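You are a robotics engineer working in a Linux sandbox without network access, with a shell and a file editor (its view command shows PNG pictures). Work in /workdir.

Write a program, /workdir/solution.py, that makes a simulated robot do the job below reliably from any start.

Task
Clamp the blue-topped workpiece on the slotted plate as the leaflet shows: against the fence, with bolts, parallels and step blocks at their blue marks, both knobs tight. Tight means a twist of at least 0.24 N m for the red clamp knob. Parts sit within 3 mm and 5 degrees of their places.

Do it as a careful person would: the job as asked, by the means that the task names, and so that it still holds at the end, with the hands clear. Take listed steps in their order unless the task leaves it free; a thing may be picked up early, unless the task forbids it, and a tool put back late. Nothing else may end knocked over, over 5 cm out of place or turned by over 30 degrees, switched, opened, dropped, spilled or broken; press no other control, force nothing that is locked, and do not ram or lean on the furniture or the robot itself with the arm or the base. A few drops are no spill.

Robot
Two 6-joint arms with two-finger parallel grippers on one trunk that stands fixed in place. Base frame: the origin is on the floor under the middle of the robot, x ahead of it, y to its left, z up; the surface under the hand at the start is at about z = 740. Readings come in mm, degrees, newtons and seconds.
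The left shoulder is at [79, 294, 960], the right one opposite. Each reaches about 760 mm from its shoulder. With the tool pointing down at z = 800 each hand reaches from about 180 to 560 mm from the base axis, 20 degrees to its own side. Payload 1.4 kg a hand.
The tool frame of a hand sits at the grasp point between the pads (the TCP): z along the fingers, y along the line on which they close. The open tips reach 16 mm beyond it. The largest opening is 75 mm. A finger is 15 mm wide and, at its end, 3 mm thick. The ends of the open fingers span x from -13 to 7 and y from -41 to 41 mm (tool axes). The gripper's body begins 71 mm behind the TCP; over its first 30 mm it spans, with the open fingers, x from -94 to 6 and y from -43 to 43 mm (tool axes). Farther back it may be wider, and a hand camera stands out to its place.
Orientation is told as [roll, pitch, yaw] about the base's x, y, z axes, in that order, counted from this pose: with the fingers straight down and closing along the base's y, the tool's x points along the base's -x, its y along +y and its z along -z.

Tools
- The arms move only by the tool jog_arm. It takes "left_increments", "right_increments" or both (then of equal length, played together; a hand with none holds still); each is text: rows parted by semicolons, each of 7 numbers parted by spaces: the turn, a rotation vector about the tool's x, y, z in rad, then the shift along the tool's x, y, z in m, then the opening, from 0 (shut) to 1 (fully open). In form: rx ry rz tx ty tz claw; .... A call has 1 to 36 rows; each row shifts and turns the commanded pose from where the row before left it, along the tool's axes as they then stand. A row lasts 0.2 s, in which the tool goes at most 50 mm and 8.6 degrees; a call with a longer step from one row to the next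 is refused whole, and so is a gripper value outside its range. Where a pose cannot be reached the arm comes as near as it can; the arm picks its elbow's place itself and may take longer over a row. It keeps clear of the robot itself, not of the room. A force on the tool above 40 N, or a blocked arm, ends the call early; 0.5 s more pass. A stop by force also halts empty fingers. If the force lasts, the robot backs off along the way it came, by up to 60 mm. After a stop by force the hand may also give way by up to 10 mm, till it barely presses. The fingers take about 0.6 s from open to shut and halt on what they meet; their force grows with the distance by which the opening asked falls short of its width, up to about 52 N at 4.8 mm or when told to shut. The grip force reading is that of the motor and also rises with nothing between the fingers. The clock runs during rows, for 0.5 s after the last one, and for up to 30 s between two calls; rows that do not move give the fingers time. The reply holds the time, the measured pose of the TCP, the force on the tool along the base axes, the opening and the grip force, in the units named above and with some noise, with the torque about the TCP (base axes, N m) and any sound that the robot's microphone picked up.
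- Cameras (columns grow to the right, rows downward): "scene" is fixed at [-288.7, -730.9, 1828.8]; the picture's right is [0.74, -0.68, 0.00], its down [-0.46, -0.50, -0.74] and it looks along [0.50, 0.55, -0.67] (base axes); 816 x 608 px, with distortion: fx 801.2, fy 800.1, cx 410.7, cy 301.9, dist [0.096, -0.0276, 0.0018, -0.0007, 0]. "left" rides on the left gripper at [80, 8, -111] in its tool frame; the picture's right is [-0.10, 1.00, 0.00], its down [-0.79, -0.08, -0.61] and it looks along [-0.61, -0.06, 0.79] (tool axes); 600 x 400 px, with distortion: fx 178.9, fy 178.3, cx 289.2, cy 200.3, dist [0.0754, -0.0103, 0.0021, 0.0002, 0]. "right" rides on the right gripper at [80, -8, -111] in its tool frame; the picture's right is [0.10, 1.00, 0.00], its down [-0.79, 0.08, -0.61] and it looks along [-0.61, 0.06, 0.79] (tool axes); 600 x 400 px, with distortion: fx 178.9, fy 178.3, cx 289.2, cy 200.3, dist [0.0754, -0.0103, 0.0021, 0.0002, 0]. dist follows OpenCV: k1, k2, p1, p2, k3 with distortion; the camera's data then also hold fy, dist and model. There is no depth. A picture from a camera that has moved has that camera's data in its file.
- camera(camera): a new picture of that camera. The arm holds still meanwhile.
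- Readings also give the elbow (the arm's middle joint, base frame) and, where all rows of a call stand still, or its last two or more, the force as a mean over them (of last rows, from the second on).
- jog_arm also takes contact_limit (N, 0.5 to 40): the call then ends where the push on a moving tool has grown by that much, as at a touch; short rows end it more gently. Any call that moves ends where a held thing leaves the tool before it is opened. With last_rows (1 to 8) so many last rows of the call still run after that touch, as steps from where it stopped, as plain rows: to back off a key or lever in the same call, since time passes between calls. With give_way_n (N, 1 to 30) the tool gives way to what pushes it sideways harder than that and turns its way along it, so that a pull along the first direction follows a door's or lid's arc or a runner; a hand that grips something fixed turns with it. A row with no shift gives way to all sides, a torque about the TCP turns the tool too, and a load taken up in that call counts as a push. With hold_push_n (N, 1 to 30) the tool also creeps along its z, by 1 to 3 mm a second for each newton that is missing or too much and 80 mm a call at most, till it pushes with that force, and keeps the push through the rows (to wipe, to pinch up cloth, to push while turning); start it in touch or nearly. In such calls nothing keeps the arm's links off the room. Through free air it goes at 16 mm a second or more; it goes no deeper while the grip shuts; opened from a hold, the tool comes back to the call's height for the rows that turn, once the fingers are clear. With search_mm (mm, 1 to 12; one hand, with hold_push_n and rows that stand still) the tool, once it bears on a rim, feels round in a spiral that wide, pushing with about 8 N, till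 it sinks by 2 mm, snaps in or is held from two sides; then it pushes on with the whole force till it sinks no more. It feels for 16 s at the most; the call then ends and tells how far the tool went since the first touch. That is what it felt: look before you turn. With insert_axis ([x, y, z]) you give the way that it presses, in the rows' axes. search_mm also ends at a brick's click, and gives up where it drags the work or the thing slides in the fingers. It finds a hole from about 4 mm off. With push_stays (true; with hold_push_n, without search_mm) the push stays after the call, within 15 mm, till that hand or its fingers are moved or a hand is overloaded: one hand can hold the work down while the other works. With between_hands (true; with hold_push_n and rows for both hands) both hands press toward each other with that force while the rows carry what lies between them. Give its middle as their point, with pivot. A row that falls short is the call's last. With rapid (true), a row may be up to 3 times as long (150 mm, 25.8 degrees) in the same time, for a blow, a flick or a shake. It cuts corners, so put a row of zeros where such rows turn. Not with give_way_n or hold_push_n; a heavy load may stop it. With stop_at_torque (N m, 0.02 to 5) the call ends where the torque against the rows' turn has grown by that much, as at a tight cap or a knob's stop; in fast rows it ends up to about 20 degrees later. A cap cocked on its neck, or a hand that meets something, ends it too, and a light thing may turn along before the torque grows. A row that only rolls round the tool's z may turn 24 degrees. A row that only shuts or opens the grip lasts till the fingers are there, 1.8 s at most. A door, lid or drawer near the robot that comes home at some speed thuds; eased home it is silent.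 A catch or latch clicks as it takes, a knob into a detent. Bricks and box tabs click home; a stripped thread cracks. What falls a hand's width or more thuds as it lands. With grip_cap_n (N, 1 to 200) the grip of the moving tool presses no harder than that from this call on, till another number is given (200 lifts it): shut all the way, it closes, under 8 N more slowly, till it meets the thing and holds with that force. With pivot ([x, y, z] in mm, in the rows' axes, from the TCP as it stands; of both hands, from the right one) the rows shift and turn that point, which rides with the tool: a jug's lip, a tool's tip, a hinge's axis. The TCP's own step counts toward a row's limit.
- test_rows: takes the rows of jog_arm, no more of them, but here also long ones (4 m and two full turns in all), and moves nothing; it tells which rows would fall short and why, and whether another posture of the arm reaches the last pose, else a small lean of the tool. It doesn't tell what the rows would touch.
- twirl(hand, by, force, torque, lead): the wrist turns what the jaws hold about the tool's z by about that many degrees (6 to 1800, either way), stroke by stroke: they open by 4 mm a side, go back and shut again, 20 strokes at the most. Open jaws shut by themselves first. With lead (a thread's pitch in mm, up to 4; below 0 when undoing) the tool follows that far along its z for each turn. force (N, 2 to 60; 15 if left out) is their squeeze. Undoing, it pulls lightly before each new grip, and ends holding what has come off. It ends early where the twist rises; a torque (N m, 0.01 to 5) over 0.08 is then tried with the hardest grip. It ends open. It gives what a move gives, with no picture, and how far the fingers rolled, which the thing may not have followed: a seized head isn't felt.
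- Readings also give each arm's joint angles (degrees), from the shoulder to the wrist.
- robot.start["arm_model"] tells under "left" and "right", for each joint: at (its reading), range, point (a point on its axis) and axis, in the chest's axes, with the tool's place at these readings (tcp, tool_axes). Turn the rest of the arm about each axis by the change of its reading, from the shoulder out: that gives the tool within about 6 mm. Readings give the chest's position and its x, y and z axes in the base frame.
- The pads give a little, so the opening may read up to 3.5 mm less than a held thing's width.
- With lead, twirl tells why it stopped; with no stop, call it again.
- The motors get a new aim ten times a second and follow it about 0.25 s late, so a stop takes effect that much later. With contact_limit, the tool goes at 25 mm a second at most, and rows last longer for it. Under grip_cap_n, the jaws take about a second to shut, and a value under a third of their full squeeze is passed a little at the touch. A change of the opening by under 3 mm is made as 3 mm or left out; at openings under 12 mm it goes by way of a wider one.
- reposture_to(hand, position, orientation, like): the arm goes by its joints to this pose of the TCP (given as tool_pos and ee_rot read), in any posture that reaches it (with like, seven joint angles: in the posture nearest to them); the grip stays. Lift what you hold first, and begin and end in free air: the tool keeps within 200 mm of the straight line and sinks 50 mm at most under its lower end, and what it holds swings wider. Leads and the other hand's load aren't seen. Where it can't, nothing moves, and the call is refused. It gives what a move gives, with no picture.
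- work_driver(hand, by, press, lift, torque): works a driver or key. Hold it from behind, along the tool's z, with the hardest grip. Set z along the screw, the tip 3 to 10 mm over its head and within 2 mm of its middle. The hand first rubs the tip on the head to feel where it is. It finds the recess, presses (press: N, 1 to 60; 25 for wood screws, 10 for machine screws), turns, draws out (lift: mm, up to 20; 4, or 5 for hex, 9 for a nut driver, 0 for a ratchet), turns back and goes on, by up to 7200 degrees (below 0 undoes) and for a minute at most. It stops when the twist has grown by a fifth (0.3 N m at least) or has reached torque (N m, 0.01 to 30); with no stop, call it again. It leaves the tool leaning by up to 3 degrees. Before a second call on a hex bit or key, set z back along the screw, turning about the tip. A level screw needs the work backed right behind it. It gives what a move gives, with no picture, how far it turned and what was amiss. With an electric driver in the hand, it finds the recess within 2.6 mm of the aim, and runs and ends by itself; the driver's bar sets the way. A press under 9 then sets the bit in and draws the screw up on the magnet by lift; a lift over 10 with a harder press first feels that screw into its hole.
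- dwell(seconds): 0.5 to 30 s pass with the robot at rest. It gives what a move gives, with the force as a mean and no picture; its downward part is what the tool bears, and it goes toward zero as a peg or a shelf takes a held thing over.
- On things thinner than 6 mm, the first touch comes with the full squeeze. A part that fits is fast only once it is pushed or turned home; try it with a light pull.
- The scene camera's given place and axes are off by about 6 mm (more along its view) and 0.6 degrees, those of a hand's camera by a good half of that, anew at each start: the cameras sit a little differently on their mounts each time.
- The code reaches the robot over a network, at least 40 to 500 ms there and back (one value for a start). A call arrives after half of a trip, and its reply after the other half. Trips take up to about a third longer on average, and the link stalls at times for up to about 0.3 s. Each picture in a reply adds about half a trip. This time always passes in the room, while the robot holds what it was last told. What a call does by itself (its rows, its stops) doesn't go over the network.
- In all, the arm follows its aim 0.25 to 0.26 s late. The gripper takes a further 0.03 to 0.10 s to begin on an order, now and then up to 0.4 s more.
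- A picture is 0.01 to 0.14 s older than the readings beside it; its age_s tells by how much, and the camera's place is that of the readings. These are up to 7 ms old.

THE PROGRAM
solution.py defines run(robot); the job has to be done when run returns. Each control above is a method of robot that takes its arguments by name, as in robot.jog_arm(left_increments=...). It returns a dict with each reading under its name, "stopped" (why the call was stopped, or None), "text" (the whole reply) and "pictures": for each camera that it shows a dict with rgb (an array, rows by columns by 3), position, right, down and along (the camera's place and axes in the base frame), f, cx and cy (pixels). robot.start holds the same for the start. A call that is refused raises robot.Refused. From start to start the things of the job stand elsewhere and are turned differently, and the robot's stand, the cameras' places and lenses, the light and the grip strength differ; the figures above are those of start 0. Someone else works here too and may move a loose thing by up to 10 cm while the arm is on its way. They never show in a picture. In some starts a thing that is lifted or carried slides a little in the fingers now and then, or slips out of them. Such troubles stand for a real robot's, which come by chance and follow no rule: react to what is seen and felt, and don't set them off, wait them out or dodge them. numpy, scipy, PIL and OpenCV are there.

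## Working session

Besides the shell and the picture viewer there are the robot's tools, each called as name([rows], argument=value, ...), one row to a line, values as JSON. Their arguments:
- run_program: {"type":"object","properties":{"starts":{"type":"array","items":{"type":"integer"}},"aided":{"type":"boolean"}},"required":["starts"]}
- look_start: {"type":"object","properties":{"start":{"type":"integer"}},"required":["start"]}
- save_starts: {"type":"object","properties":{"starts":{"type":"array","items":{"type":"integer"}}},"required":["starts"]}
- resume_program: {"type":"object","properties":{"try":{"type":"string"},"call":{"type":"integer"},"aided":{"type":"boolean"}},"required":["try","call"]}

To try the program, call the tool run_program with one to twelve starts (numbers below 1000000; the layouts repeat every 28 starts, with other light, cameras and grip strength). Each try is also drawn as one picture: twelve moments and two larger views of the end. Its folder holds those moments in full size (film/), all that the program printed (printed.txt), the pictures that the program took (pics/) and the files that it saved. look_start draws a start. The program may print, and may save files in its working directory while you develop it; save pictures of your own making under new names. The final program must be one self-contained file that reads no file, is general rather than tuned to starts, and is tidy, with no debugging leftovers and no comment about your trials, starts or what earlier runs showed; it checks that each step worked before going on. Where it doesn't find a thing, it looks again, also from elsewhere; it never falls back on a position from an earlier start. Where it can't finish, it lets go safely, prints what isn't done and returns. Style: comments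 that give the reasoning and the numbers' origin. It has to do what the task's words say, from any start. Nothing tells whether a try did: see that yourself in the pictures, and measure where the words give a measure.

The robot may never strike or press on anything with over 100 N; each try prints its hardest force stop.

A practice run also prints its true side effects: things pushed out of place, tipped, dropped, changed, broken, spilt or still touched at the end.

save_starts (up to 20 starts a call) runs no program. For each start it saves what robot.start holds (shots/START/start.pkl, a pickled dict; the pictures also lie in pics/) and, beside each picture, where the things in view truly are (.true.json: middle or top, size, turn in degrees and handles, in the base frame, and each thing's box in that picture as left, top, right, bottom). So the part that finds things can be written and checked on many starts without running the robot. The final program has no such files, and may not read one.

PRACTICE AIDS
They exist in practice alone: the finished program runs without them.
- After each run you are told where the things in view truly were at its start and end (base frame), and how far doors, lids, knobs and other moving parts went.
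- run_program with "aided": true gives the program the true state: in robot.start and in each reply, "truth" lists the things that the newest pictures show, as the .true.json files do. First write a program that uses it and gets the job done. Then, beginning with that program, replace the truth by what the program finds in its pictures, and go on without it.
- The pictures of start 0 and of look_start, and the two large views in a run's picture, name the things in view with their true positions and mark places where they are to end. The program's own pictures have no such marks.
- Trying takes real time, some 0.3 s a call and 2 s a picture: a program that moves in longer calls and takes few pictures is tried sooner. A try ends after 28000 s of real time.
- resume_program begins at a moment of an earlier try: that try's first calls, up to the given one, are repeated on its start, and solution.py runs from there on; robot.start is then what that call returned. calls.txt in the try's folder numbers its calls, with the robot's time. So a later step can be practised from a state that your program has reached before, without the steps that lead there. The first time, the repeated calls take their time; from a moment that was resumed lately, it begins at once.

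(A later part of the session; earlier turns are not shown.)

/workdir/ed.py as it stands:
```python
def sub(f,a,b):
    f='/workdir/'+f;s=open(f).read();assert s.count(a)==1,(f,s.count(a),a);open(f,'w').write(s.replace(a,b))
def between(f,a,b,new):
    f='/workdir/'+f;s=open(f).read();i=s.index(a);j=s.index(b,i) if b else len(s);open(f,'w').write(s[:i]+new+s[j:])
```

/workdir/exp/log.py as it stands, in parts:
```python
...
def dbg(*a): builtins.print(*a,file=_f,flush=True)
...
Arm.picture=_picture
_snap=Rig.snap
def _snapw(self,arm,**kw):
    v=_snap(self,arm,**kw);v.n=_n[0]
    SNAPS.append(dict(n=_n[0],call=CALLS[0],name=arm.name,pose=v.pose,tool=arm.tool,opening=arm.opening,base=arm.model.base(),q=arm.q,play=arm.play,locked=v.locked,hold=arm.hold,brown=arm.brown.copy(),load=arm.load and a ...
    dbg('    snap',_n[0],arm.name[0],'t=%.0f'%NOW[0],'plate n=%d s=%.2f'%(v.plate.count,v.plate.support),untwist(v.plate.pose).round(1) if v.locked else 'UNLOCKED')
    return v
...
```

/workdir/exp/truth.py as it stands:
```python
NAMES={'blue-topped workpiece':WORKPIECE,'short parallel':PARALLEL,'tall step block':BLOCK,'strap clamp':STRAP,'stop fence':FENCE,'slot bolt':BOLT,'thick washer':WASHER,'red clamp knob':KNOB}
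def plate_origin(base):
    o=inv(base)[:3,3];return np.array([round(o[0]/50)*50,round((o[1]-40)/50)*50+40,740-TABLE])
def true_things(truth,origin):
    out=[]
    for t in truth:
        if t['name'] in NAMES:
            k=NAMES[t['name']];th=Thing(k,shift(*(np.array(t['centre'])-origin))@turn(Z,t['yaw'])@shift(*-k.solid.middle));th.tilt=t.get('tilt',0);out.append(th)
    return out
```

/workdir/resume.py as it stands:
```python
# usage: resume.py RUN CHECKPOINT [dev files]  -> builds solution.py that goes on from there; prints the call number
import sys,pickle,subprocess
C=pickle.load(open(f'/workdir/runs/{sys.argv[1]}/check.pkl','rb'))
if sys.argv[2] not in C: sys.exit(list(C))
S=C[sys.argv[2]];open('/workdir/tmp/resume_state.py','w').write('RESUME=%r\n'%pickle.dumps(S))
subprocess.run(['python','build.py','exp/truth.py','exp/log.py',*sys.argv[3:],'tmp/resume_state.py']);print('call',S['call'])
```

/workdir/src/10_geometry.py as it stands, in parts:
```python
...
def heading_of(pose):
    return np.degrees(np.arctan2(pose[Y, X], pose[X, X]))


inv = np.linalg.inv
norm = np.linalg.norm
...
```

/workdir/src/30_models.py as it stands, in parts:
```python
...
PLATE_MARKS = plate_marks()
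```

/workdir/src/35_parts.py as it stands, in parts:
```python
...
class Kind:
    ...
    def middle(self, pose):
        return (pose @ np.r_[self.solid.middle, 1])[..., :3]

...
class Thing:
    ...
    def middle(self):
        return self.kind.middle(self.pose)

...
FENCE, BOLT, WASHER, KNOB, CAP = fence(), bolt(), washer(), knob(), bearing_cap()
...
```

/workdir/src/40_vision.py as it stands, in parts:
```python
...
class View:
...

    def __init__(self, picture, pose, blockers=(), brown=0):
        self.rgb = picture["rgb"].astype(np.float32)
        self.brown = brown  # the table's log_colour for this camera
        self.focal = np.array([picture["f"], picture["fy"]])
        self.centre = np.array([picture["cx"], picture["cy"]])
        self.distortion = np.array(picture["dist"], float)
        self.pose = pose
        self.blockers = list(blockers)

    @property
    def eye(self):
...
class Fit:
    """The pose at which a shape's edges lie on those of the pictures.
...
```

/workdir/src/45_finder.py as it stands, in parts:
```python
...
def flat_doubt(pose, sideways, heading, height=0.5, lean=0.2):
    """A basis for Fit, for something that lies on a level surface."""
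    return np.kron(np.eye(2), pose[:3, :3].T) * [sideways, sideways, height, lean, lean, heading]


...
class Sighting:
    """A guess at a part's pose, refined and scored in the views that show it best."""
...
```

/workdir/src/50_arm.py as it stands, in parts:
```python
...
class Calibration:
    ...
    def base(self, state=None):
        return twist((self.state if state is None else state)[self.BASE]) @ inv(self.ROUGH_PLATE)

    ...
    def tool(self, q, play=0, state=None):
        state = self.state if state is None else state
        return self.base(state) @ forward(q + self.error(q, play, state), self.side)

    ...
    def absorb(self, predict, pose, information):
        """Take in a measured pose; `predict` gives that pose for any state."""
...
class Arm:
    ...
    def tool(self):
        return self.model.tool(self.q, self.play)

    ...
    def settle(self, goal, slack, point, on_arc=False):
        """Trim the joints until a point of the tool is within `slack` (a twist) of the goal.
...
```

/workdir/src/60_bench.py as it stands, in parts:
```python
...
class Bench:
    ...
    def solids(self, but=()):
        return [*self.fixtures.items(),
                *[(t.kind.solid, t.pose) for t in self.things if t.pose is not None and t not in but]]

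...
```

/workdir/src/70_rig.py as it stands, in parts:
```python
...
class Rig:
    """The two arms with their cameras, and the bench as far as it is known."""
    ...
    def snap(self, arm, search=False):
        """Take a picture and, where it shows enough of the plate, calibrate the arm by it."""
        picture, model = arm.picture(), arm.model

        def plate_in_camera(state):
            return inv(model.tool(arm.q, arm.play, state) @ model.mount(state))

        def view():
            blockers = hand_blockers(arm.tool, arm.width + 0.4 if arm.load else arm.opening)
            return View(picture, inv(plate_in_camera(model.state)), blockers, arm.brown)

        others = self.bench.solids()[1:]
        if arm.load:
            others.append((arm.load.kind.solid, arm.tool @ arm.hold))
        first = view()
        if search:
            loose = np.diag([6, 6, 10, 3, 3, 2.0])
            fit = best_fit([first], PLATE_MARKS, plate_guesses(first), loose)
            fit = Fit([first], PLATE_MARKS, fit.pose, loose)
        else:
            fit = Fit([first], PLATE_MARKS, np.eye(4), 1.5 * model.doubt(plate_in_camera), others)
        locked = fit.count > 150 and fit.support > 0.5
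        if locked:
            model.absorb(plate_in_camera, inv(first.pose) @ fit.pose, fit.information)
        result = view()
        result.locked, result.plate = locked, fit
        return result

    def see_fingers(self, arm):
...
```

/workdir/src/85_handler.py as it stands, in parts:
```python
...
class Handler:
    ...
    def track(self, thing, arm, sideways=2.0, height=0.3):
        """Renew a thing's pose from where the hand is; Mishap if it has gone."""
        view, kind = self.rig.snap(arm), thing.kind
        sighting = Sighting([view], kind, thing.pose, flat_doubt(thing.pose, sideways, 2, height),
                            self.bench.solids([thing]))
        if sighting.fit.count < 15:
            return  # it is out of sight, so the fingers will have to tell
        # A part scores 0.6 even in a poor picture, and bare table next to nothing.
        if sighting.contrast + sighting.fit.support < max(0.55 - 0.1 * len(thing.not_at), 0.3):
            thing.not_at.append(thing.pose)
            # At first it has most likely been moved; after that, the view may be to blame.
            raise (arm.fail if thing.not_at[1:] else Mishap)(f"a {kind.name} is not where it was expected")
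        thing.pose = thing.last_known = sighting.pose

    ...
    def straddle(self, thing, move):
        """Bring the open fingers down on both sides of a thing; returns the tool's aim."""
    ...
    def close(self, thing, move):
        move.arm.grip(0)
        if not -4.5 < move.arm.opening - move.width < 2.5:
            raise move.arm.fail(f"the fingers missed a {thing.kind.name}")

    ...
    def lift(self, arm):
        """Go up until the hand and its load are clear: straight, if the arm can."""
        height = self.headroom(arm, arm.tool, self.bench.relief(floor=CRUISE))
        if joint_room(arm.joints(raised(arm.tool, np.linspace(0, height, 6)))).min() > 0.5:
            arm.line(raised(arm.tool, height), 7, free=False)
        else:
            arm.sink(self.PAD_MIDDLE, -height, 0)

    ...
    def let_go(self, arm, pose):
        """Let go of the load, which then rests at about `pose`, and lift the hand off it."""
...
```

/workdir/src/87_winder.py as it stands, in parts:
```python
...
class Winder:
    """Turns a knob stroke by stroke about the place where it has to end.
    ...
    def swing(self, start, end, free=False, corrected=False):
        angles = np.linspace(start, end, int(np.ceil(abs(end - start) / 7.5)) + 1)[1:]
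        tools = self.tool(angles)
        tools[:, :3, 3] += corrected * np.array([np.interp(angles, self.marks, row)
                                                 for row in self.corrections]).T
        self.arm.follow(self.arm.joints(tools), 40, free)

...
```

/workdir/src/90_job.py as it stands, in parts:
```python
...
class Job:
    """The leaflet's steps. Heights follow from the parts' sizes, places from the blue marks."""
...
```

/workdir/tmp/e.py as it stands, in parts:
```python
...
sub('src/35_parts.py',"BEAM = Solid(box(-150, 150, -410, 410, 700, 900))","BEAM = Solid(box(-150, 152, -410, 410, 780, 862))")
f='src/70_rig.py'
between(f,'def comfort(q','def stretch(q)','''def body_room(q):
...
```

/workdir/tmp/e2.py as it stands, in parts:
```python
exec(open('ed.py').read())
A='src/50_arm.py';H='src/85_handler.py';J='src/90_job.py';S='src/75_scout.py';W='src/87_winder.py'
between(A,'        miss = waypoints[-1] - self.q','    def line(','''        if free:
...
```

```bash
cd /workdir && export OMP_NUM_THREADS=1; python - <<'E'
from ed import *
sub('src/85_handler.py','''        view, kind = self.rig.snap(arm), thing.kind
        sighting = Sighting([view], kind, thing.pose, flat_doubt(thing.pose, sideways, 2, height),
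                            self.bench.solids([thing]))
''','''        view, kind = self.rig.snap(arm), thing.kind
        # With the plate out of sight, the calibration errs by some 0.5 % of the distance from it.
        drift = 0 if view.locked else norm(thing.middle[:2]) / 200
        doubt = flat_doubt(thing.pose, np.hypot(sideways, drift), 2, np.hypot(height, drift))
        sighting = Sighting([view], kind, thing.pose, doubt, self.bench.solids([thing]))
''')
E
python resume.py 042_start121 "step block1" exp/truth.py exp/log.py
```

```text
call 553
```

resume_program(try="042_start121", call=553, aided=true)

```text
start 121: the program ran to its end; ended at 855 s after 0 calls; force stops 0; side effects: none; picture: runs/043_start121/film.png
truly, at the start (base frame, mm): stop fence middle [572.0, -158.0, 763.0], turned -94.0 degrees; blue-topped workpiece middle [356.0, 236.0, 750.0], turned 45.0 degrees; slot bolt middle [627.0, -173.0, 787.0], turned -86.0 degrees; short parallel middle [368.0, 141.0, 748.0], turned -33.0 degrees; tall step block middle [637.0, 155.0, 762.0], turned 150.0 degrees; strap clamp middle [532.0, 274.0, 745.0], turned -86.0 degrees; thick washer middle [477.0, -183.0, 759.0], turned -86.0 degrees; slot bolt middle [632.0, -241.0, 787.0], turned -86.0 degrees; short parallel middle [451.0, 246.0, 748.0], turned -83.0 degrees; tall step block middle [760.0, 321.0, 762.0], turned 55.0 degrees; strap clamp middle [612.0, 255.0, 745.0], turned 137.0 degrees; thick washer middle [482.0, -251.0, 759.0], turned -86.0 degrees; red clamp knob middle [351.0, -57.0, 750.0], turned -36.0 degrees; red clamp knob middle [327.0, -211.0, 750.0], turned 135.0 degrees; short gib strip middle [373.0, -486.0, 751.0], turned 0.0 degrees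; long gib strip middle [423.0, -498.0, 751.0], turned 0.0 degrees
truly, at the end (base frame, mm): stop fence middle [532.0, 40.0, 779.0], turned -90.0 degrees; blue-topped workpiece middle [500.0, 39.0, 796.0], turned -90.0 degrees; slot bolt middle [500.0, 82.0, 795.0], turned -90.0 degrees; short parallel middle [488.0, 20.0, 778.0], turned -90.0 degrees; tall step block middle [500.0, -38.0, 792.0], turned -89.0 degrees; strap clamp middle [532.0, 274.0, 745.0], turned -86.0 degrees; thick washer middle [477.0, -184.0, 759.0], turned -86.0 degrees; slot bolt middle [500.0, -3.0, 795.0], turned -90.0 degrees; short parallel middle [488.0, 60.0, 778.0], turned -90.0 degrees; tall step block middle [760.0, 321.0, 762.0], turned 55.0 degrees; strap clamp middle [612.0, 255.0, 745.0], turned 137.0 degrees; thick washer middle [482.0, -252.0, 759.0], turned -86.0 degrees; red clamp knob middle [351.0, -57.0, 750.0], turned -36.0 degrees; red clamp knob middle [327.0, -211.0, 750.0], turned 135.0 degrees; clamping kit board middle [520.0, -215.0, 752.0], turned -86.0 degrees; milling setup leaflet middle [792.0, 46.0, 873.0], turned -92.0 degrees
Stopping: maximum recursion depth exceeded.
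,commands,**kw)
         ~~~~~^^^^^^^^^^^^^^^^^^^^
RecursionError: maximum recursion depth exceeded
```

```bash
cd /workdir && cat resume.py build.py; python resume.py 042_start121 "step block1" exp/truth.py; grep -c "^class Spy" solution.py
```

```text
# usage: resume.py RUN CHECKPOINT [dev files]  -> builds solution.py that goes on from there; prints the call number
import sys,pickle,subprocess
C=pickle.load(open(f'/workdir/runs/{sys.argv[1]}/check.pkl','rb'))
if sys.argv[2] not in C: sys.exit(list(C))
S=C[sys.argv[2]];open('/workdir/tmp/resume_state.py','w').write('RESUME=%r\n'%pickle.dumps(S))
subprocess.run(['python','build.py','exp/truth.py','exp/log.py',*sys.argv[3:],'tmp/resume_state.py']);print('call',S['call'])
import sys,glob
src=''.join(open(f).read() for f in sorted(glob.glob('/workdir/src/*.py')))
for f in sys.argv[1:]: src+='\n\n'+open(f).read()
compile(src,'solution.py','exec')
open('/workdir/solution.py','w').write(src)
call 553
1
```

resume_program(try="042_start121", call=553, aided=true)

```text
start 121: the program ran to its end; ended at 2448 s after 1077 calls; force stops 0; side effects: none; picture: runs/044_start121/film.png
truly, at the start (base frame, mm): stop fence middle [572.0, -158.0, 763.0], turned -94.0 degrees; blue-topped workpiece middle [356.0, 236.0, 750.0], turned 45.0 degrees; slot bolt middle [627.0, -173.0, 787.0], turned -86.0 degrees; short parallel middle [368.0, 141.0, 748.0], turned -33.0 degrees; tall step block middle [637.0, 155.0, 762.0], turned 150.0 degrees; strap clamp middle [532.0, 274.0, 745.0], turned -86.0 degrees; thick washer middle [477.0, -183.0, 759.0], turned -86.0 degrees; slot bolt middle [632.0, -241.0, 787.0], turned -86.0 degrees; short parallel middle [451.0, 246.0, 748.0], turned -83.0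 degrees; tall step block middle [760.0, 321.0, 762.0], turned 55.0 degrees; strap clamp middle [612.0, 255.0, 745.0], turned 137.0 degrees; thick washer middle [482.0, -251.0, 759.0], turned -86.0 degrees; red clamp knob middle [351.0, -57.0, 750.0], turned -36.0 degrees; red clamp knob middle [327.0, -211.0, 750.0], turned 135.0 degrees; short gib strip middle [373.0, -486.0, 751.0], turned 0.0 degrees; long gib strip middle [423.0, -498.0, 751.0], turned 0.0 degrees
truly, at the end (base frame, mm): stop fence middle [532.0, 40.0, 779.0], turned -90.0 degrees; blue-topped workpiece middle [500.0, 39.0, 796.0], turned -90.0 degrees; slot bolt middle [500.0, 84.0, 796.0], turned -95.0 degrees; short parallel middle [488.0, 20.0, 778.0], turned -90.0 degrees; tall step block middle [500.0, -38.0, 792.0], turned -90.0 degrees; strap clamp middle [500.0, -15.0, 811.0], turned -90.0 degrees; thick washer middle [500.0, -3.0, 818.0], turned 122.0 degrees; slot bolt middle [500.0, -2.0, 796.0], turned -95.0 degrees; short parallel middle [488.0, 60.0, 778.0], turned -90.0 degrees; tall step block middle [501.0, 118.0, 792.0], turned 90.0 degrees; strap clamp middle [500.0, 94.0, 811.0], turned 89.0 degrees; thick washer middle [500.0, 84.0, 818.0], turned -30.0 degrees; red clamp knob middle [500.0, -2.0, 830.0], turned 1.0 degrees; red clamp knob middle [500.0, 84.0, 830.0], turned 58.0 degrees; short gib strip middle [373.0, -486.0, 751.0], turned 0.0 degrees; long gib strip middle [423.0, -498.0, 751.0], turned 0.0 degrees
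The workpiece is clamped.
```

```bash
cd /workdir && awk '/STEP step block 1/{f=1} /DONE step block 1/{f=0} f' runs/044_start121/dbg.txt | grep -vE "^     (load|settle)|^    snap|sightings" | cut -c1-190 | head -40; grep -E "^PRINT|^Traceback|HALT" runs/044_start121/dbg.txt | cut -c1-200
```

```text
STEP step block 1
  inspect step block (259.2 282.6 -30.1 yaw 54.4 tilt 0.0) err [-0.8  1.6  0.4] yaw -1 cpu 3
 pick step block left cost 10.2 w 18 tilt 60 q [-10.  73.  52.  -5.  59. -14.] hold [ 27. -13.  36. -91. -91.  52.] to (0.0 78.2 0.0 yaw 90.0 tilt 0.0)
     grip 49.6 -> 50.0
     sight c=0.49 s=0.79 n=107
   track step block (260.8 282.6 -30.7 yaw 54.6 tilt 0.0) moved [ 0.9 -1.3 -0.7  0.  -0.   0.1] err [ 0.8  1.6 -0.2] yaw -0
     sight c=0.44 s=0.78 n=119
   track step block (260.9 282.8 -31.5 yaw 54.8 tilt 0.0) moved [ 0.2  0.  -0.7  0.  -0.   0.2] err [ 0.9  1.7 -1. ] yaw -0
     grip 0.0 -> 17.6
   see_load  (247.8 281.4 4.7 yaw 66.6 tilt 3.8) err [-3.7  3.5  2.2] yaw -1 T3
   see_load  (-11.5 83.5 55.4 yaw 89.8 tilt 3.5) err [-5.3 -0.  -0.1] yaw -1 T3
   see_load SLID (-0.1 76.7 5.8 yaw 89.9 tilt 0.4) err [-4.2 -0.4  0.3] yaw -1 T1
   see_load SLID (1.5 77.2 3.2 yaw 90.0 tilt 0.9) err [-4.6 -0.1 -0.3] yaw -1 T2
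  approach ->-0.4 (0.7 78.2 -0.4 yaw 90.3 tilt 0.9) F [-0.6, 0.7, 0.5]
  feel_load (4.5 78.0 0.4 yaw 90.7 tilt 1.0) err [-0.5 -0.4 -0.1] yaw -0 T2
  touch_down off 4.5 (4.5 78.0 0.4 yaw 90.7 tilt 1.0) aim (0.0 78.2 0.0 yaw 90.0 tilt 0.0)
  !! send left [ 0.19  1.19  0.01  4.38  0.13 -0.28] [ 29.34  24.96 138.29 -45.41 112.49  20.1 ] [] [3.9, -3.0, -5.9] t=910
   see_load  (0.6 75.8 5.3 yaw 90.0 tilt 0.2) err [-0.5 -0.2 -0.2] yaw 0 T1
   see_load  (2.0 76.5 5.7 yaw 90.2 tilt 0.9) err [-0.3 -0.4 -0.8] yaw -1 T2
  approach ->-0.0 (1.9 76.7 -0.0 yaw 90.2 tilt 0.9) F [-1.8, 0.1, 2.2]
  feel_load (3.7 76.4 0.3 yaw 89.9 tilt 0.8) err [ 1.4  0.3 -0.2] yaw -0 T2
  touch_down off 4.2 (3.7 76.4 0.3 yaw 89.9 tilt 0.8) aim (0.0 78.2 0.0 yaw 90.0 tilt 0.0)
   see_load  (0.7 76.4 5.7 yaw 89.7 tilt 0.8) err [ 1.5 -0.4  0.2] yaw -0 T2
   see_load  (0.6 77.6 1.7 yaw 89.7 tilt 0.6) err [ 1.4 -0.3  0.2] yaw -0 T1
   see_load  (1.6 76.7 4.2 yaw 89.5 tilt 0.9) err [ 1.3 -0.2 -0.3] yaw -0 T2
  approach ->0.1 (0.5 77.6 0.1 yaw 89.7 tilt 0.6) F [-2.2, 1.4, 1.1]
  feel_load (1.2 77.1 0.2 yaw 89.5 tilt 0.6) err [ 2.   0.2 -0.3] yaw -0 T1
  touch_down off 1.6 (1.2 77.1 0.2 yaw 89.5 tilt 0.6) aim (0.0 78.2 0.0 yaw 90.0 tilt 0.0)
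   see_load  (0.4 77.1 3.3 yaw 89.7 tilt 0.3) err [ 2.3  0.1 -0.2] yaw -0 T1
   see_load  (2.4 76.2 5.5 yaw 90.1 tilt 1.0) err [ 2.2 -0.5  0. ] yaw -1 T2
   see_load  (2.7 76.5 5.7 yaw 89.7 tilt 0.6) err [ 1.5 -0.5  0.2] yaw -0 T1
  approach ->-0.1 (1.7 77.0 -0.1 yaw 89.8 tilt 0.3) F [-3.1, 2.1, 1.6]
  feel_load (1.9 76.8 -0.0 yaw 89.7 tilt 0.3) err [ 1.8 -0.2 -0.5] yaw -0 T1
  touch_down off 2.4 (1.9 76.8 -0.0 yaw 89.7 tilt 0.3) aim (0.0 78.2 0.0 yaw 90.0 tilt 0.0)
     grip 34.5 -> 34.6
     sight c=0.56 s=0.81 n=117
   track step block (1.4 77.0 -0.2 yaw 90.6 tilt 0.1) moved [ 0.1  0.9 -0.2 -0.  -0.1  0.6] err [ 0.4 -0.   0.3] yaw 1
  review step block (0.8 76.9 -0.1 yaw 90.2 tilt 0.1) err [-0.3 -0.2  0.4] yaw 0
PRINT Mishap: a step block is 1.6 mm off its place. t=947
  inspect step block (0.7 76.7 -0.1 yaw 90.3 tilt 0.0) err [-0.2 -0.3  0.4] yaw 0 cpu 9
PRINT Mishap: a step block is 1.6 mm off its place. t=947
PRINT The workpiece is clamped. t=2448
```

```bash
cd /workdir && sed -n 1,74p src/10_geometry.py; cat src/60_bench.py src/87_winder.py
```

```text
import contextlib
import functools

import cv2
import numpy as np
from scipy.spatial import ConvexHull
from scipy.spatial.transform import Rotation

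# ---------------------------------------------------------------- rigid motions
# A pose is a 4 x 4 matrix; lengths are in mm and angles in degrees throughout.

X, Y, Z = 0, 1, 2


def shift(x=0.0, y=0.0, z=0.0):
    pose = np.eye(4)
    pose[:3, 3] = x, y, z
    return pose


def turn(axis, degrees):
    """Rotation about a coordinate axis; an array of angles gives an array of poses."""
    a = np.radians(degrees)
    pose = np.zeros(np.shape(a) + (4, 4)) + np.eye(4)
    i, j = (axis + 1) % 3, (axis + 2) % 3
    pose[..., i, i] = pose[..., j, j] = np.cos(a)
    pose[..., j, i], pose[..., i, j] = np.sin(a), -np.sin(a)
    return pose


def about(point, motion):
    """A motion carried out about a point rather than about the origin."""
    return shift(*point) @ motion @ shift(*-np.asarray(point))


def twist(step):
    """The pose of a shift (first three numbers) and a rotation vector (last three)."""
    pose = shift(*step[:3])
    pose[:3, :3] = cv2.Rodrigues(np.radians(np.array(step[3:], float)))[0]
    return pose


def untwist(pose):
    angles = Rotation.from_matrix(pose[..., :3, :3]).as_rotvec(degrees=True)
    return np.concatenate([pose[..., :3, 3], angles], -1)


def raised(pose, height):
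    """The pose moved up; an array of heights gives an array of poses."""
    return pose + np.multiply.outer(height, shift(z=1) - np.eye(4))


def heading_of(pose):
    return np.degrees(np.arctan2(pose[Y, X], pose[X, X]))


inv = np.linalg.inv
norm = np.linalg.norm


def apply(pose, points):
    return points @ np.swapaxes(pose[..., :3, :3], -1, -2) + pose[..., None, :3, 3]


def unit(vectors):
    return vectors / (norm(vectors, axis=-1, keepdims=True) + 1e-12)


def grid(*axes):
    """All combinations of the given values, one to a row."""
    return np.stack(np.meshgrid(*axes, indexing="ij"), -1).reshape(-1, len(axes)).astype(float)


# ---------------------------------------------------------------- arm kinematics


# ---------------------------------------------------------------- the bench

class Relief:
    """Height map of the bench in 1 mm cells, to tell how much room a hand has.

    A hand that is above the map can also be lifted straight out.
    """

    CORNER, SIZE = np.array([-450, -600]), (850, 1250)
    MARGINS = np.array([0, 1, 2, 3, 5, 8, 12, 20])

    def __init__(self, solids, floor):
        height = np.full(self.SIZE, floor, np.float32)
        for solid, pose in solids:
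            self.stamp(height, solid, pose)
        discs = [cv2.getStructuringElement(cv2.MORPH_ELLIPSE, (2 * m + 1,) * 2) if m < 6
                 else np.ones((int(1.7 * m) | 1,) * 2, np.uint8) for m in self.MARGINS]
        self.maps = np.stack([cv2.dilate(height, disc) for disc in discs], -1)

    def stamp(self, height, solid, pose):
        for piece, planes in zip(solid.pieces, solid.planes):
            corners = apply(pose, piece)[:, :2] - self.CORNER
            low = np.floor(corners.min(0)).astype(int).clip(0, self.SIZE)
            high = np.ceil(corners.max(0) + 1).astype(int).clip(0, self.SIZE)
            x, y = np.ogrid[low[0]:high[0], low[1]:high[1]]
            top, bottom = np.inf, -np.inf
            for a, b, c, d in np.unique(planes, axis=0) @ inv(pose):
                level = a * (x + self.CORNER[0]) + b * (y + self.CORNER[1]) + d
                if c > -1e-4:
                    top = np.minimum(top, -level / max(c, 1e-4))
                else:
                    bottom = np.maximum(bottom, -level / c)
            cells = height[low[0]:high[0], low[1]:high[1]]
            np.maximum(cells, top, out=cells, where=top > bottom, casting="unsafe")

    def below(self, points):
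        """The greatest height within each of the MARGINS round the points."""
        cells = np.rint(points[..., :2] - self.CORNER).astype(int).clip(0, np.subtract(self.SIZE, 1))
        return self.maps[cells[..., 0], cells[..., 1]]

    def room(self, points, headroom):
        """Sideways room (mm) of each set of points; -1 if one lacks `headroom` below it."""
        above = points[..., 2:].astype(np.float32) - np.float32(headroom) > self.below(points)
        return np.r_[-1, self.MARGINS][above.all(-2).sum(-1)]

    def hand_room(self, tools, opening, headroom=1.0):
        """Sideways room of the whole hand at each pose. The body is modelled more coarsely
        than the fingers, so it is given 3 mm more below and 5 mm more all round."""
        room = self.room(apply(tools, BODY_SKIN), headroom + 3)
        room = np.where(room == self.MARGINS[-1], room, room - 5)
        opening = np.broadcast_to(opening, room.shape)
        for side in (1, -1):
            free = room >= 0
            finger = (FINGER_SKIN + opening[free, None, None] * [0, 0.5, 0]) * [1, side, 1]
            room[free] = np.minimum(room[free], self.room(apply(tools[free], finger), headroom))
        return room


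class Bench:
    """What is known to lie where."""

    PARTS = {BOLT: 2, FENCE: 1, PARALLEL: 2, WORKPIECE: 1, BLOCK: 2, STRAP: 2, WASHER: 2, KNOB: 2}
    CELL = 2.5
    LITTER_TOP = TABLE + 24  # the other jobs' parts on this table are no higher

    def __init__(self):
        self.things = [Thing(kind) for kind, count in self.PARTS.items() for _ in range(count)]
        self.begun = False
        self.fixtures = {PLATE: np.eye(4)}
        self.zones = {LEAFLET_ZONE: np.eye(4), TALL_ZONE: np.eye(4)}  # these bar hands, not sight
        self.table = level_grid((TABLE_FRONT, 330), (TABLE_RIGHT, TABLE_LEFT), self.CELL, TABLE)
        self.litter = np.zeros(self.table.shape[:2], bool)  # where things of no known kind lie

    def missing(self, kind=None):
        return [t for t in self.things if t.pose is None and kind in (None, t.kind)]

    def solids(self, but=()):
        return [*self.fixtures.items(),
                *[(t.kind.solid, t.pose) for t in self.things if t.pose is not None and t not in but]]

    def relief(self, but=(), floor=TABLE):
        return Relief([*self.solids(but), *self.zones.items()], floor)

    def ground(self, centre, half):
        """The part of the table within `half` of a point, raised where the board lies, and
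        where the plate does once anything can have fallen on it."""
        first, last = self.cells(centre - half), self.cells(centre + half)
        points = self.table[first[0]:last[0] + 1, first[1]:last[1] + 1].copy()
        for solid, half_size, top in ((BOARD, (150, 62), TABLE + 8), (PLATE, (70, 142), 0)):
            if solid in self.fixtures and (solid is BOARD or self.begun):
                local = apply(inv(self.fixtures[solid]), points)[..., :2]
                points[(abs(local) < half_size).all(-1), 2] = top
        return points

    def cells(self, points):
        cells = np.rint((points[..., :2] - self.table[0, 0, :2]) / self.CELL).astype(int)
        return cells.clip(0, np.subtract(self.litter.shape, 1))

    def in_litter(self, points):
        """For each set of points, how deep (mm) it may dip into things of no known kind."""
        i, j = np.moveaxis(self.cells(points), -1, 0)
        return (self.litter[i, j] * (self.LITTER_TOP - points[..., 2])).max(-1, initial=0)

    def chart(self, views):
        """Note where something unknown covers the table."""
        covered, _ = mosaic(views, self.table, not_table, self.solids())
        # A part hides some table in each view; only what is never bare has a footing there.
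        litter = cv2.morphologyEx(np.uint8(covered > 0.75), cv2.MORPH_OPEN, np.ones((3, 3))) > 0
        near_known = Relief(self.solids(), TABLE).below(self.table)[..., 4] > TABLE + 1
        self.litter = litter & ~near_known

    def free_spots(self, kind, but):
        """Points of the table where a part can be put down, and the free room round each."""
        taken = self.litter | (self.relief(but).below(self.table)[..., 0] > TABLE + 1)
        taken[:6] = taken[:, -6:] = True  # the table's front and left edges
        room = cv2.distanceTransform(np.uint8(~taken), cv2.DIST_L2, 5) * self.CELL
        spots, room = self.table[::4, ::4].reshape(-1, 3), room[::4, ::4].ravel()
        enough = room > kind.solid.radius + 4
        return spots[enough], room[enough]


# ---------------------------------------------------------------- winding a knob tight

class Winder:
    """Turns a knob stroke by stroke about the place where it has to end.

    The tool's z lies beside the wrist's axis and is read some degrees wrong, so the strokes are
    made with the whole, calibrated arm. A grip that closes along the slot also draws the loose
    bolt back to its mark.
    """

    # In N m over the free-running reading. The first is half as much again as is asked for; a
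    # weak grip slips on the lobes before that, and then a lasting twist of the second will do.
    TIGHT, FIRM = 0.37, 0.28
    OPENING = 48.0  # the lobes span 32 mm
    PITCH = 1.25
    MOST_TURNS = 12  # five take up the play; many more mean that something is wrong

    def __init__(self, handler, knob, goal):
        self.handler, self.knob, self.axis = handler, knob, goal[:3, 3]
        seated = raised(goal, 1.5) @ turn(Z, heading_of(knob.pose))
        relief, options = handler.bench.relief([knob]), []
        for stroke in (180, 135, 90, 45):  # the lobes repeat every 45 degrees
            moves = [about(self.axis, turn(Z, -angle)) for angle in range(45, stroke + 1, 45)]
            for closing, toll in ((Y, 0), (None, 1.5)):
                stop = Stop(handler.rig, KNOB, seated @ KNOB.symmetry, relief, moves, 15, toll, closing)
                move = Move(stop, stop)
                options.append((move.cost + 300 / stroke, stroke, move))
        _, self.stroke, self.move = min(options, key=lambda option: option[0])
        self.arm, self.home = self.move.feasible().arm, self.move.start @ inv(self.move.hold)
        self.idle = {}  # for each angle of the stroke the least torque: the arm's own friction
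        # Friction leads the hand astray by up to 4 mm, and the loose bolt with it, but much the
        # same way in each stroke. So each stroke corrects the next.
        self.marks = np.arange(0, self.stroke + 1, 22.5)
        self.corrections = np.zeros((3, len(self.marks)))
        self.step, self.firm_steps = 22.5, 0

    def tool(self, angle):
        return about(self.axis, turn(Z, -angle)) @ self.home

    def swing(self, start, end, free=False, corrected=False):
        angles = np.linspace(start, end, int(np.ceil(abs(end - start) / 7.5)) + 1)[1:]
        tools = self.tool(angles)
        tools[:, :3, 3] += corrected * np.array([np.interp(angles, self.marks, row)
                                                 for row in self.corrections]).T
        self.arm.follow(self.arm.joints(tools), 40, free)

    def twist_felt(self, angle):
        torque = self.arm.reply[self.arm.name + "_wrist_torque"][Z]
        mark = np.ceil(angle / 45)
        self.idle[mark] = min(self.idle.get(mark, 0.15), max(torque, 0.06))
        return torque - self.idle[mark]

    def wind(self):
        """One stroke; returns whether the knob is tight."""
        angle = 0
        while angle < self.stroke:
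            step = min(self.step, self.stroke - angle)
            self.swing(angle, angle + step, corrected=True)
            angle += step
            felt = self.twist_felt(angle)
            self.firm_steps += felt > self.FIRM
            if felt > self.TIGHT or self.firm_steps > 9:
                return True
            if felt > 0.2:  # it grows by about 0.15 N m in 45 degrees
                self.step = 15
            miss = self.arm.miss(self.tool(angle), Handler.PAD_MIDDLE)[:3]
            self.corrections[:, self.marks == angle] += 0.5 * miss[:, None]
            self.corrections = self.corrections.clip(-4, 4)
        return False

    def let_go(self, turned):
        knob, arm = self.knob, self.arm
        height = max(knob.pose[Z, 3] - self.PITCH * turned / 360, self.axis[Z])
        knob.pose = shift(*self.axis[:2], height) @ turn(Z, heading_of(arm.tool @ self.move.hold))
        arm.relax()
        arm.grip(self.OPENING)

    def tighten(self, back):
        """Wind the knob tight, after undoing it by `back` degrees."""
        handler, arm, knob = self.handler, self.arm, self.knob
        handler.straddle(knob, self.move)
        for _ in range(back // self.stroke):
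            self.swing(0, self.stroke, free=True)
            handler.close(knob, self.move)
            self.swing(self.stroke, 0)
            self.let_go(-self.stroke)
        for _ in range(self.MOST_TURNS * 360 // self.stroke):
            arm.settle(self.home, [0.9, 0.7, 2, 1.5, 1.5, 3], handler.PAD_MIDDLE)
            handler.close(knob, self.move)
            tight = self.wind()
            self.let_go(self.stroke)
            if tight:
                break
            self.swing(self.stroke, 0, free=True)
            arm.synchronise()
            handler.rig.snap(arm)
        else:
            raise Mishap("a knob does not get tight")
        handler.lift(arm)
        handler.scout.review([knob], height=1.5)
```

```bash
cd /workdir && sed -n 1,59p src/45_finder.py; sed -n 199,292p src/45_finder.py; cat src/30_models.py
```

```text
# ---------------------------------------------------------------- finding things

def level_grid(x, y, cell, height):
    x, y = np.meshgrid(np.arange(*x, cell), np.arange(*y, cell), indexing="ij")
    return np.stack([x, y, np.full(x.shape, height)], -1).astype(float)


def mosaic(views, points, paint, others=()):
    """Mean paint at a sheet of points, the nearer views weighing more, and the total weight."""
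    total, weight = np.zeros((2,) + points.shape[:2], np.float32)
    for view in views:
        distance = norm(points - view.eye, axis=-1)
        near = distance[::2, ::2] < 480  # every other cell will do for what is hidden
        near[near] = view.sees(points[::2, ::2][near], others)
        near = cv2.resize(np.uint8(near), distance.shape[::-1], interpolation=cv2.INTER_NEAREST)
        share = near * (200 / distance) ** 2
        total += share * view.painted(points, paint)
        weight += share
    return total / np.maximum(weight, 1e-6), weight


def pattern_poses(image, points, pattern, headings):
    """For each heading the pose where a flat pattern(x, y) best fits the image; best first."""
    cell = points[1, 0, 0] - points[0, 0, 0]
    sheet = level_grid((-240, 241), (-240, 241), cell, 0)
    found = []
    for heading in headings:
        x, y, _ = np.moveaxis(apply(turn(Z, -heading), sheet), -1, 0)
        match = cv2.filter2D(image, -1, pattern(x, y).astype(np.float32),
                             borderType=cv2.BORDER_CONSTANT)
        best = np.unravel_index(match.argmax(), match.shape)
        found.append((match[best], shift(*points[best]) @ turn(Z, heading)))
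    return [pose for _, pose in sorted(found, key=lambda item: -item[0])]


def plate_guesses(view):
    """Likely poses of the plate, from its pattern of red slots and pockets in a bright frame."""
    def pattern(x, y):
        x, y = abs(x), abs(y)
        sunk = (y > LAND_END) | (x < SLOT_HALF) | (abs(x - SLOT_PITCH) < SLOT_HALF)
        return (2.5 * (sunk & (x < RIM_X) & (y < RIM_Y))
                - ((x < RIM_X + RIM_WIDTH) & (y < RIM_Y + RIM_WIDTH)))

    points = level_grid((-260, 300), (-400, 400), 2.5, 0)
    vivid, weight = mosaic([view], points, lambda red, blue, light: abs(red))
    vivid = np.where(weight > 0, vivid - np.median(vivid[weight > 0]), 0).clip(-0.3, 0.3)
    return pattern_poses(vivid, points, pattern, range(-24, 25, 4))[:4]


def table_brown(views):
    """The table's colour in a camera, from the strip that runs round the plate."""
    points = level_grid((-160, 190), (-200, 300), 8, TABLE).reshape(-1, 3)
    colours = [view.colours(view.project(points[view.sees(points, [(PLATE, np.eye(4))])])[None])[0]
               for view in views]
    return np.median(log_colour(np.vstack(colours)), 0)


def paint_spots(views, paint, patch, attitudes, points, others, count):
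    """Places on a sheet of points where the paint looks like the patch does from above."""
    image, weight = mosaic(views, points, paint, others)
    image = np.where(weight > 0, image, 0.3).astype(np.float32)
    cell = points[1, 0, 0] - points[0, 0, 0]
    outlines = [[apply(pose, piece)[:, 1::-1] / cell for piece in patch] for pose in attitudes]
    match = np.max([cv2.filter2D(image, -1, template(*stencil(o, 45))) for o in outlines], 0)
    # Tall parts smear when views are merged, so a plain blot of their size counts as well.
    width = np.ptp(np.vstack(outlines[0]), axis=0).min()
    match += cv2.GaussianBlur(image, (0, 0), width / 3) - cv2.GaussianBlur(image, (0, 0), 1.5 * width)
    peak = (match >= cv2.dilate(match, np.ones((15, 15), np.uint8))) & (match > 0.2)
    peak &= cv2.erode(np.uint8(weight > 0), np.ones((3, 3), np.uint8)) > 0
    return points[peak][np.argsort(-match[peak])[:count]]


def pose_guesses(views, kind, ground, others, spots):
    """Poses on the sheet of points `ground` whose silhouettes fit the kind's paint; best first."""
    guesses = []
    for rest in kind.rests:
        patch = kind.patch(rest)
        offset = apply(rest, np.vstack(patch)).mean(0)
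        alike = (rest @ kind.symmetry @ inv(rest))[:, 2, 2] > 0.99
        attitudes = turn(Z, np.arange(0, 360 / alike.sum(), 9)) @ shift(*-offset) @ rest
        sheet = ground + [0, 0, offset[2]]
        for spot in paint_spots(views, kind.paint, patch, attitudes, sheet, others, spots):
            for view in closest_views(views, spot, others, 1):
                window = Window(view, spot, 1.2 * kind.solid.radius + 8, kind.paint, others)
                slid = [window.slide(patch, pose) for pose in shift(*spot) @ attitudes]
                scores, poses = map(np.array, zip(*slid))
                scores *= (scores >= np.roll(scores, 1)) & (scores >= np.roll(scores, -1))
                for i in np.argsort(-scores)[:min(2, (scores > 0.25).sum())]:
                    near = closest_views(views, kind.middle(poses[i]), others)
                    guesses.append((paint_contrast(near, patch, kind.paint, poses[i], others), poses[i]))
    return [pose for _, pose in sorted(guesses, key=lambda guess: -guess[0])]


def edge_field(image, grain):
    """The edges in an image, as complex numbers of size 0 to 1. Their angles are doubled, so it
    does not matter which side is the brighter."""
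    down, across = np.gradient(cv2.GaussianBlur(image, (0, 0), 0.8))
    field = (down + 1j * across) ** 2
    return field / (abs(field) + grain ** 2)


def parallels_on_plate(views, centre, half, others, expected):
    """Sightings of a parallel on the plate, whose colour it shares, by its edges alone. Along the
    slots or at their ends it is not sought, for there the lands and the rim would pass for one."""
    guesses, views = [], closest_views(views, centre * [1, 1, 0], others)
    for rest in PARALLEL.rests:
        top = apply(rest, PARALLEL.patch(rest)[0])
        sheet = level_grid((-90, 90), (18 - LAND_END, LAND_END - 18), 1, top[0, Z])
        field = np.zeros(sheet.shape[:2], complex)
        for view in views:
            seen = view.sees(sheet.reshape(-1, 3), others).reshape(field.shape)
            field += seen * edge_field(view.painted(sheet, lambda red, blue, light: light), 0.015)
        for heading in turn(Z, np.arange(30, 151, 3)):
            rim = edge_field(stencil([apply(heading, top)[:, 1::-1]], 81)[0], 0.2)
            match = sum(cv2.filter2D(part(field), -1, part(rim)) for part in (np.real, np.imag))
            match *= (norm((sheet - centre)[..., :2], axis=-1) < half + 20) & on_plate(sheet)
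            best = np.unravel_index(match.argmax(), match.shape)
            guesses += [(match[best], shift(*sheet[best][:2]) @ heading @ rest)] * int(match[best] > 0)
    poses = [pose for pose in expected if on_plate(PARALLEL.middle(pose))]
    for _, pose in sorted(guesses, key=lambda guess: -guess[0]):
        poses += [pose] * (len(poses) < 5 and not PARALLEL.matches(pose, poses))
    found = [Sighting(views, PARALLEL, pose, flat_doubt(pose, 2.5, 3), others) for pose in poses]
    # A true one has a support of 0.45 to 0.8. One that stands also half fits as if it lay.
    for s in found:
        s.score = 2 * s.fit.support + 0.15 * min(PARALLEL.matches(s.pose, expected), 1)
        s.score -= 0.2 if abs(s.pose[Z, Z]) > 0.9 else 0.5
    return [s for s in found if abs(s.middle[Y]) < LAND_END - 14]


def find(views, kind, ground, others, spots, expected=(), seats=()):
    """Sightings of parts of a kind, each at a place of its own; the best first.

    `expected` are poses from earlier sightings, `seats` those that a socket or peg prescribes.
    """
    guesses = [*expected, *pose_guesses(views, kind, ground, others, spots)[:6 + spots]]
    found = [Sighting(views, kind, pose, flat_doubt(pose, 2.5, 4, 2), others) for pose in guesses]
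    for pose in [s.pose for s in sorted(found, key=lambda s: -s.score)[:4]]:
        # A part may also lean on something, or lie higher.
        free = Sighting(views, kind, pose, flat_doubt(pose, 3, 4, 4, 9), others)
        level, lean = kind.levelled(free.pose)
        found += [Sighting(views, kind, level, flat_doubt(level, 2, 2, 2), others)] + [free] * int(lean > 6)
        # A knob's silhouette hardly tells which way its lobes point.
        if kind is KNOB:
            found += [Sighting(views, kind, turned, flat_doubt(turned, 2.5, 4, 2), others)
                      for turned in pose @ turn(Z, [-15, 15] if abs(pose[Z, Z]) > 0.99 else [22.5])]
    found += [Sighting(views, kind, pose, flat_doubt(pose, 1.5, 1, 1), others, 0.25) for pose in seats]
    apart = []
    for sighting in sorted(found, key=lambda sighting: -sighting.score):
        if all(norm(sighting.middle - other.middle) > 16 for other in apart):
            apart.append(sighting)
    return apart


# ---------------------------------------------------------------- the hand
# Tool frame. The finger's outline was triangulated from the hand camera at several openings;
# the body's box is the one in the robot's description, with 4 mm to spare.

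MAX_OPENING = 75.0
FINGER_FRONT, FINGER_TIP, FINGER_END = 6.4, 16.0, -7.0
CAMERA_MOUNT = {1: twist([80.3, 7.9, -110.85, -28.46, -31.33, 91.74]),
                -1: twist([80.3, -7.9, -110.85, -30.54, -27.70, 81.10])}


def finger_solid(margin):
    """The finger on the +y side, with its pad in the plane y = 0."""
    sections = [box(back - margin, FINGER_FRONT + margin, 0, thickness + margin, z, z)
                for z, back, thickness in ((FINGER_TIP + margin, FINGER_END, 2.6), (8, -11, 3.9),
                                           (-12, -29.5, 7.5), (-72, -88, 32))]
    return Solid(*[np.vstack(pair) for pair in zip(sections, sections[1:])])


def finger_marks(opening):
    """The fingers' outline as the hand's camera sees it."""
    front = FINGER_FRONT
    lines = ([(front, 3.13, 12), (front, 7.47, -12.2), (front, 16.64, -34), (front, 24.05, -52)],
             [(-10.9, 0, 8), (-17.1, 0, 1), (-34, 1.2, -17)],
             [(front, 0.2, 14.6), (front, 2.1, 14.6)])
    marks = Marks(1.2)
    for line in lines:
        for side in (1, -1):
            marks.add((np.array(line) + [0, opening / 2, 0]) * [1, side, 1])
    return marks


FINGER_SHADOW = finger_solid(1.2)
MIRROR = np.diag([1.0, -1, 1, 1])
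BODY = Solid(box(-98, 10, -52, 52, -105, -58), rod(38, -250, -105, x=-TCP_OFFSET, sides=12))


# Points that stand for the hand in collision checks. The camera is a 22 mm cube on a stalk.
FINGER_SKIN = np.vstack([(skin := finger_solid(0).skin(2.5))[skin[:, 2] > -8],
                         (skin := finger_solid(0).skin(4.5))[skin[:, 2] <= -8]])
BODY_SKIN = np.vstack([
    Solid(box(-94, 6, -44, 44, -92, -64)).skin(12), grid([-94, -80], np.linspace(-44, 44, 9), [-51]),
    *[apply(mount, grid([-11, 0, 11], [-11, 0, 11], [-24, -13, -2])) for mount in CAMERA_MOUNT.values()],
    along(np.array([80, 0, -116]), np.array([-14, 0, -116]), 10),
    circle(75, -190, x=-TCP_OFFSET, sides=12)])
# The few that come nearest to the table as the hand tilts, each with its headroom.
HAND_OUTLINE = np.array([(FINGER_FRONT, 0, FINGER_TIP + 0.5, 1), (FINGER_END, 0, FINGER_TIP + 0.5, 1),
                         (106, 0, -120, 1), (-96, 0, -50, 1)])
# Balls (x, y, z, radius) that the robot keeps off its own body; they were mapped with test_rows.
GUARD_BALLS = np.array([(x, side * y, z, radius) for side in (1, -1) for x, y, z, radius in (
    (0, 40, 10, 27), (-10, 40, -10, 46), (-20, 40, -50, 64), (-90, 40, -80, 46), (85, 0, -130, 42))])


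def hand_blockers(tool, opening):
    return [(FINGER_SHADOW, tool @ shift(y=opening / 2)), (BODY, tool),
            (FINGER_SHADOW, tool @ MIRROR @ shift(y=opening / 2))]


# ---------------------------------------------------------------- the plate
# The plate's frame is the world frame: origin in the middle of its top, x away from the robot,
# y to the left along the slots. All sizes were measured in close pictures.

TABLE, TABLE_FRONT, TABLE_LEFT, TABLE_RIGHT = -30.0, -195.0, 335.0, -480.0
SLOT_HALF, SLOT_PITCH, LAND_END = 4.8, 48.0, 102.0
RIM_X, RIM_Y, RIM_WIDTH = 62.0, 134.0, 8.0
BOLT_Y, FENCE_X, PIN_Y, PARALLEL_Y = 43.0, 32.0, 18.0, 20.0
SLOT_FLOOR = -13.5


def on_plate(points):
    return (abs(points[..., :2]) < [75, 147]).all(-1)


def plate_marks():
    metal, rim, blue_line, blue_fill = (0, 1, 0), (0, 0, 1), (-0.5, -0.5, 1), (-0.5, -0.5, 1)
    s, p, e, x, y, w = SLOT_HALF, SLOT_PITCH, LAND_END, RIM_X, RIM_Y, RIM_WIDTH
    marks = Marks()
    for near, far in ((s, p - s), (s - p, -s)):
        marks.add([(near, -e), (far, -e), (far, e), (near, e)], metal, closed=True)
    half = [(p + s, e), (p + s, -e), (x, -e), (x, -y), (-x, -y), (-x, -e)]
    marks.add(half + [(-a, -b) for a, b in half], metal, closed=True)
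    marks.add(np.array([(-1, -1), (1, -1), (1, 1), (-1, 1)]) * (x + w, y + w), rim, closed=True)
    for end in (1, -1):
        marks.add(circle(4.1, 0, FENCE_X, end * PIN_Y, 12)[::-1], metal, closed=True)
        marks.add([(-7.5, end * BOLT_Y), (-17, end * BOLT_Y + 4), (-17, end * BOLT_Y - 4)],
                  blue_fill, closed=True)
        a, b = end * (PARALLEL_Y - 6.5), end * (PARALLEL_Y + 6.5)
        strokes = [[(s + 1, a), (24, a), (24, b), (s + 1, b)]]
        strokes += [[(-s - 1, k), (s + 1 - p, k)] for k in (a, b)]
        strokes += [np.array([(s + 1, 53.6), (14, 53.6), (14, e - 2)]) * (k, end) for k in (1, -1)]
        for stroke in strokes:
            marks.add(stroke, blue_line, stroke=True)
    return marks


PLATE_MARKS = plate_marks()
```

```bash
cd /workdir && export OMP_NUM_THREADS=1; python - <<'E'
from ed import *
sub('src/40_vision.py','''        self.blockers = list(blockers)
''','''        self.blockers = list(blockers)
        self.locked = False  # whether its pose has been measured on the plate
''')
sub('src/70_rig.py','''        locked = fit.count > 150 and fit.support > 0.5
        if locked:
            model.absorb(plate_in_camera, inv(first.pose) @ fit.pose, fit.information)
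        result = view()
        result.locked, result.plate = locked, fit
        return result
''','''        if fit.count <= 150 or fit.support <= 0.5:
            return first
        model.absorb(plate_in_camera, inv(first.pose) @ fit.pose, fit.information)
        return view(locked=True)
''')
sub('src/70_rig.py','''        def view():
''','''        def view(locked=False):
''')
sub('src/70_rig.py','''blockers, arm.brown)''','''blockers, arm.brown, locked)''')
sub('src/40_vision.py','''blockers=(), brown=0):''','''blockers=(), brown=0, locked=False):''')
sub('src/40_vision.py','''self.locked = False ''','''self.locked = locked ''')
sub('src/30_models.py','''    metal, rim, blue_line, blue_fill = (0, 1, 0), (0, 0, 1), (-0.5, -0.5, 1), (-0.5, -0.5, 1)
''','''    metal, rim, blue = (0, 1, 0), (0, 0, 1), (-0.5, -0.5, 1)
''')
sub('src/30_models.py','blue_fill, closed','blue, closed')
sub('src/30_models.py','blue_line, stroke','blue, stroke')
sub('exp/log.py','''_snap=Rig.snap
''','''_snap=Rig.snap;_PF=[None];_F=Fit.__init__
def _Fw(self,views,shape,*a,**k):
    _F(self,views,shape,*a,**k)
    if shape is PLATE_MARKS: _PF[0]=self
Fit.__init__=_Fw
''')
sub('exp/log.py','''v=_snap(self,arm,**kw);v.n=_n[0]''','''v=_snap(self,arm,**kw);v.n=_n[0];v.plate=_PF[0]''')
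E
cat > exp/probe.py <<'E'
def _probe(job):
    h=job.handler
    for end in (-1,1):
        knob=job.placed[KNOB,end];w=Winder(h,knob,knob.goal);arm=w.arm
        h.straddle(knob,w.move)
        for a in (5,10,15): w.swing(a-5,a,free=True);dbg('PROBE idle',arm.reply[arm.name+'_wrist_torque'][2])
        w.swing(15,0,free=True)
        arm.settle(w.home,[0.9,0.7,2,1.5,1.5,3],h.PAD_MIDDLE)
        h.close(knob,w.move)
        for a in range(0,33,2):
            if a: w.swing(a-2,a)
            h.rig.snap(arm)
            T=[t for t in TRUTH['last'] if 'knob' in t['name']];o=plate_origin(arm.model.base())
            t=min(T,key=lambda t:norm(np.array(t['centre'])-o-knob.middle))
            dbg('PROBE',end,a,'T %.2f'%arm.reply[arm.name+'_wrist_torque'][2],'hand %.1f'%heading_of(arm.tool@inv(w.home)),'knob',t['yaw'],'w',arm.opening)
        w.let_go(0);h.lift(arm)
Job.inspect=_probe
E
python resume.py 044_start121 last exp/probe.py; grep -E "wind" runs/044_start121/dbg.txt | grep -o "wind [0-9]*\|T \[.*\]" | paste - - | awk '{print $2, $NF}' | tr -d ']' | tr '\n' ';' | tail -c 900
```

```text
call 1609
22 0.18;45 0.26;67 0.19;90 0.26;22 0.32;37 0.43;52 0.45;22 0.09;45 0.11;67 0.04;90 0.05;112 0.02;135 0.1;22 0.06;45 0.07;67 0.12;90 0.08;112 0.1;135 0.09;22 0.08;45 0.08;67 0.08;90 0.08;112 0.06;135 0.06;22 0.12;45 0.11;67 0.09;90 0.09;112 0.12;135 0.1;22 0.1;45 0.08;67 0.08;90 0.07;112 0.07;135 0.09;22 0.1;45 0.09;67 0.05;90 0.06;112 0.08;135 0.09;22 0.11;45 0.13;67 0.05;90 0.11;112 0.07;135 0.05;22 0.1;45 0.11;67 0.07;90 0.08;112 0.1;135 0.09;22 0.07;45 0.13;67 0.07;90 0.09;112 0.08;135 0.07;22 0.09;45 0.08;67 0.02;90 0.08;112 0.1;135 0.12;22 0.1;45 0.1;67 0.09;90 0.08;112 0.09;135 0.09;22 0.08;45 0.13;67 0.12;90 0.06;112 0.09;135 0.1;22 0.08;45 0.1;67 0.11;90 0.14;112 0.06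;135 0.07;22 0.1;45 0.12;67 0.02;90 0.04;112 0.07;135 0.07;22 0.1;45 0.05;67 0.12;90 0.07;112 0.1;135 0.04;22 0.11;45 0.12;67 0.09;90 0.12;112 0.17;135 0.17;22 0.18;45 0.21;67 0.23;90 0.31;105 0.35;120 0.37;135 0.44;
```

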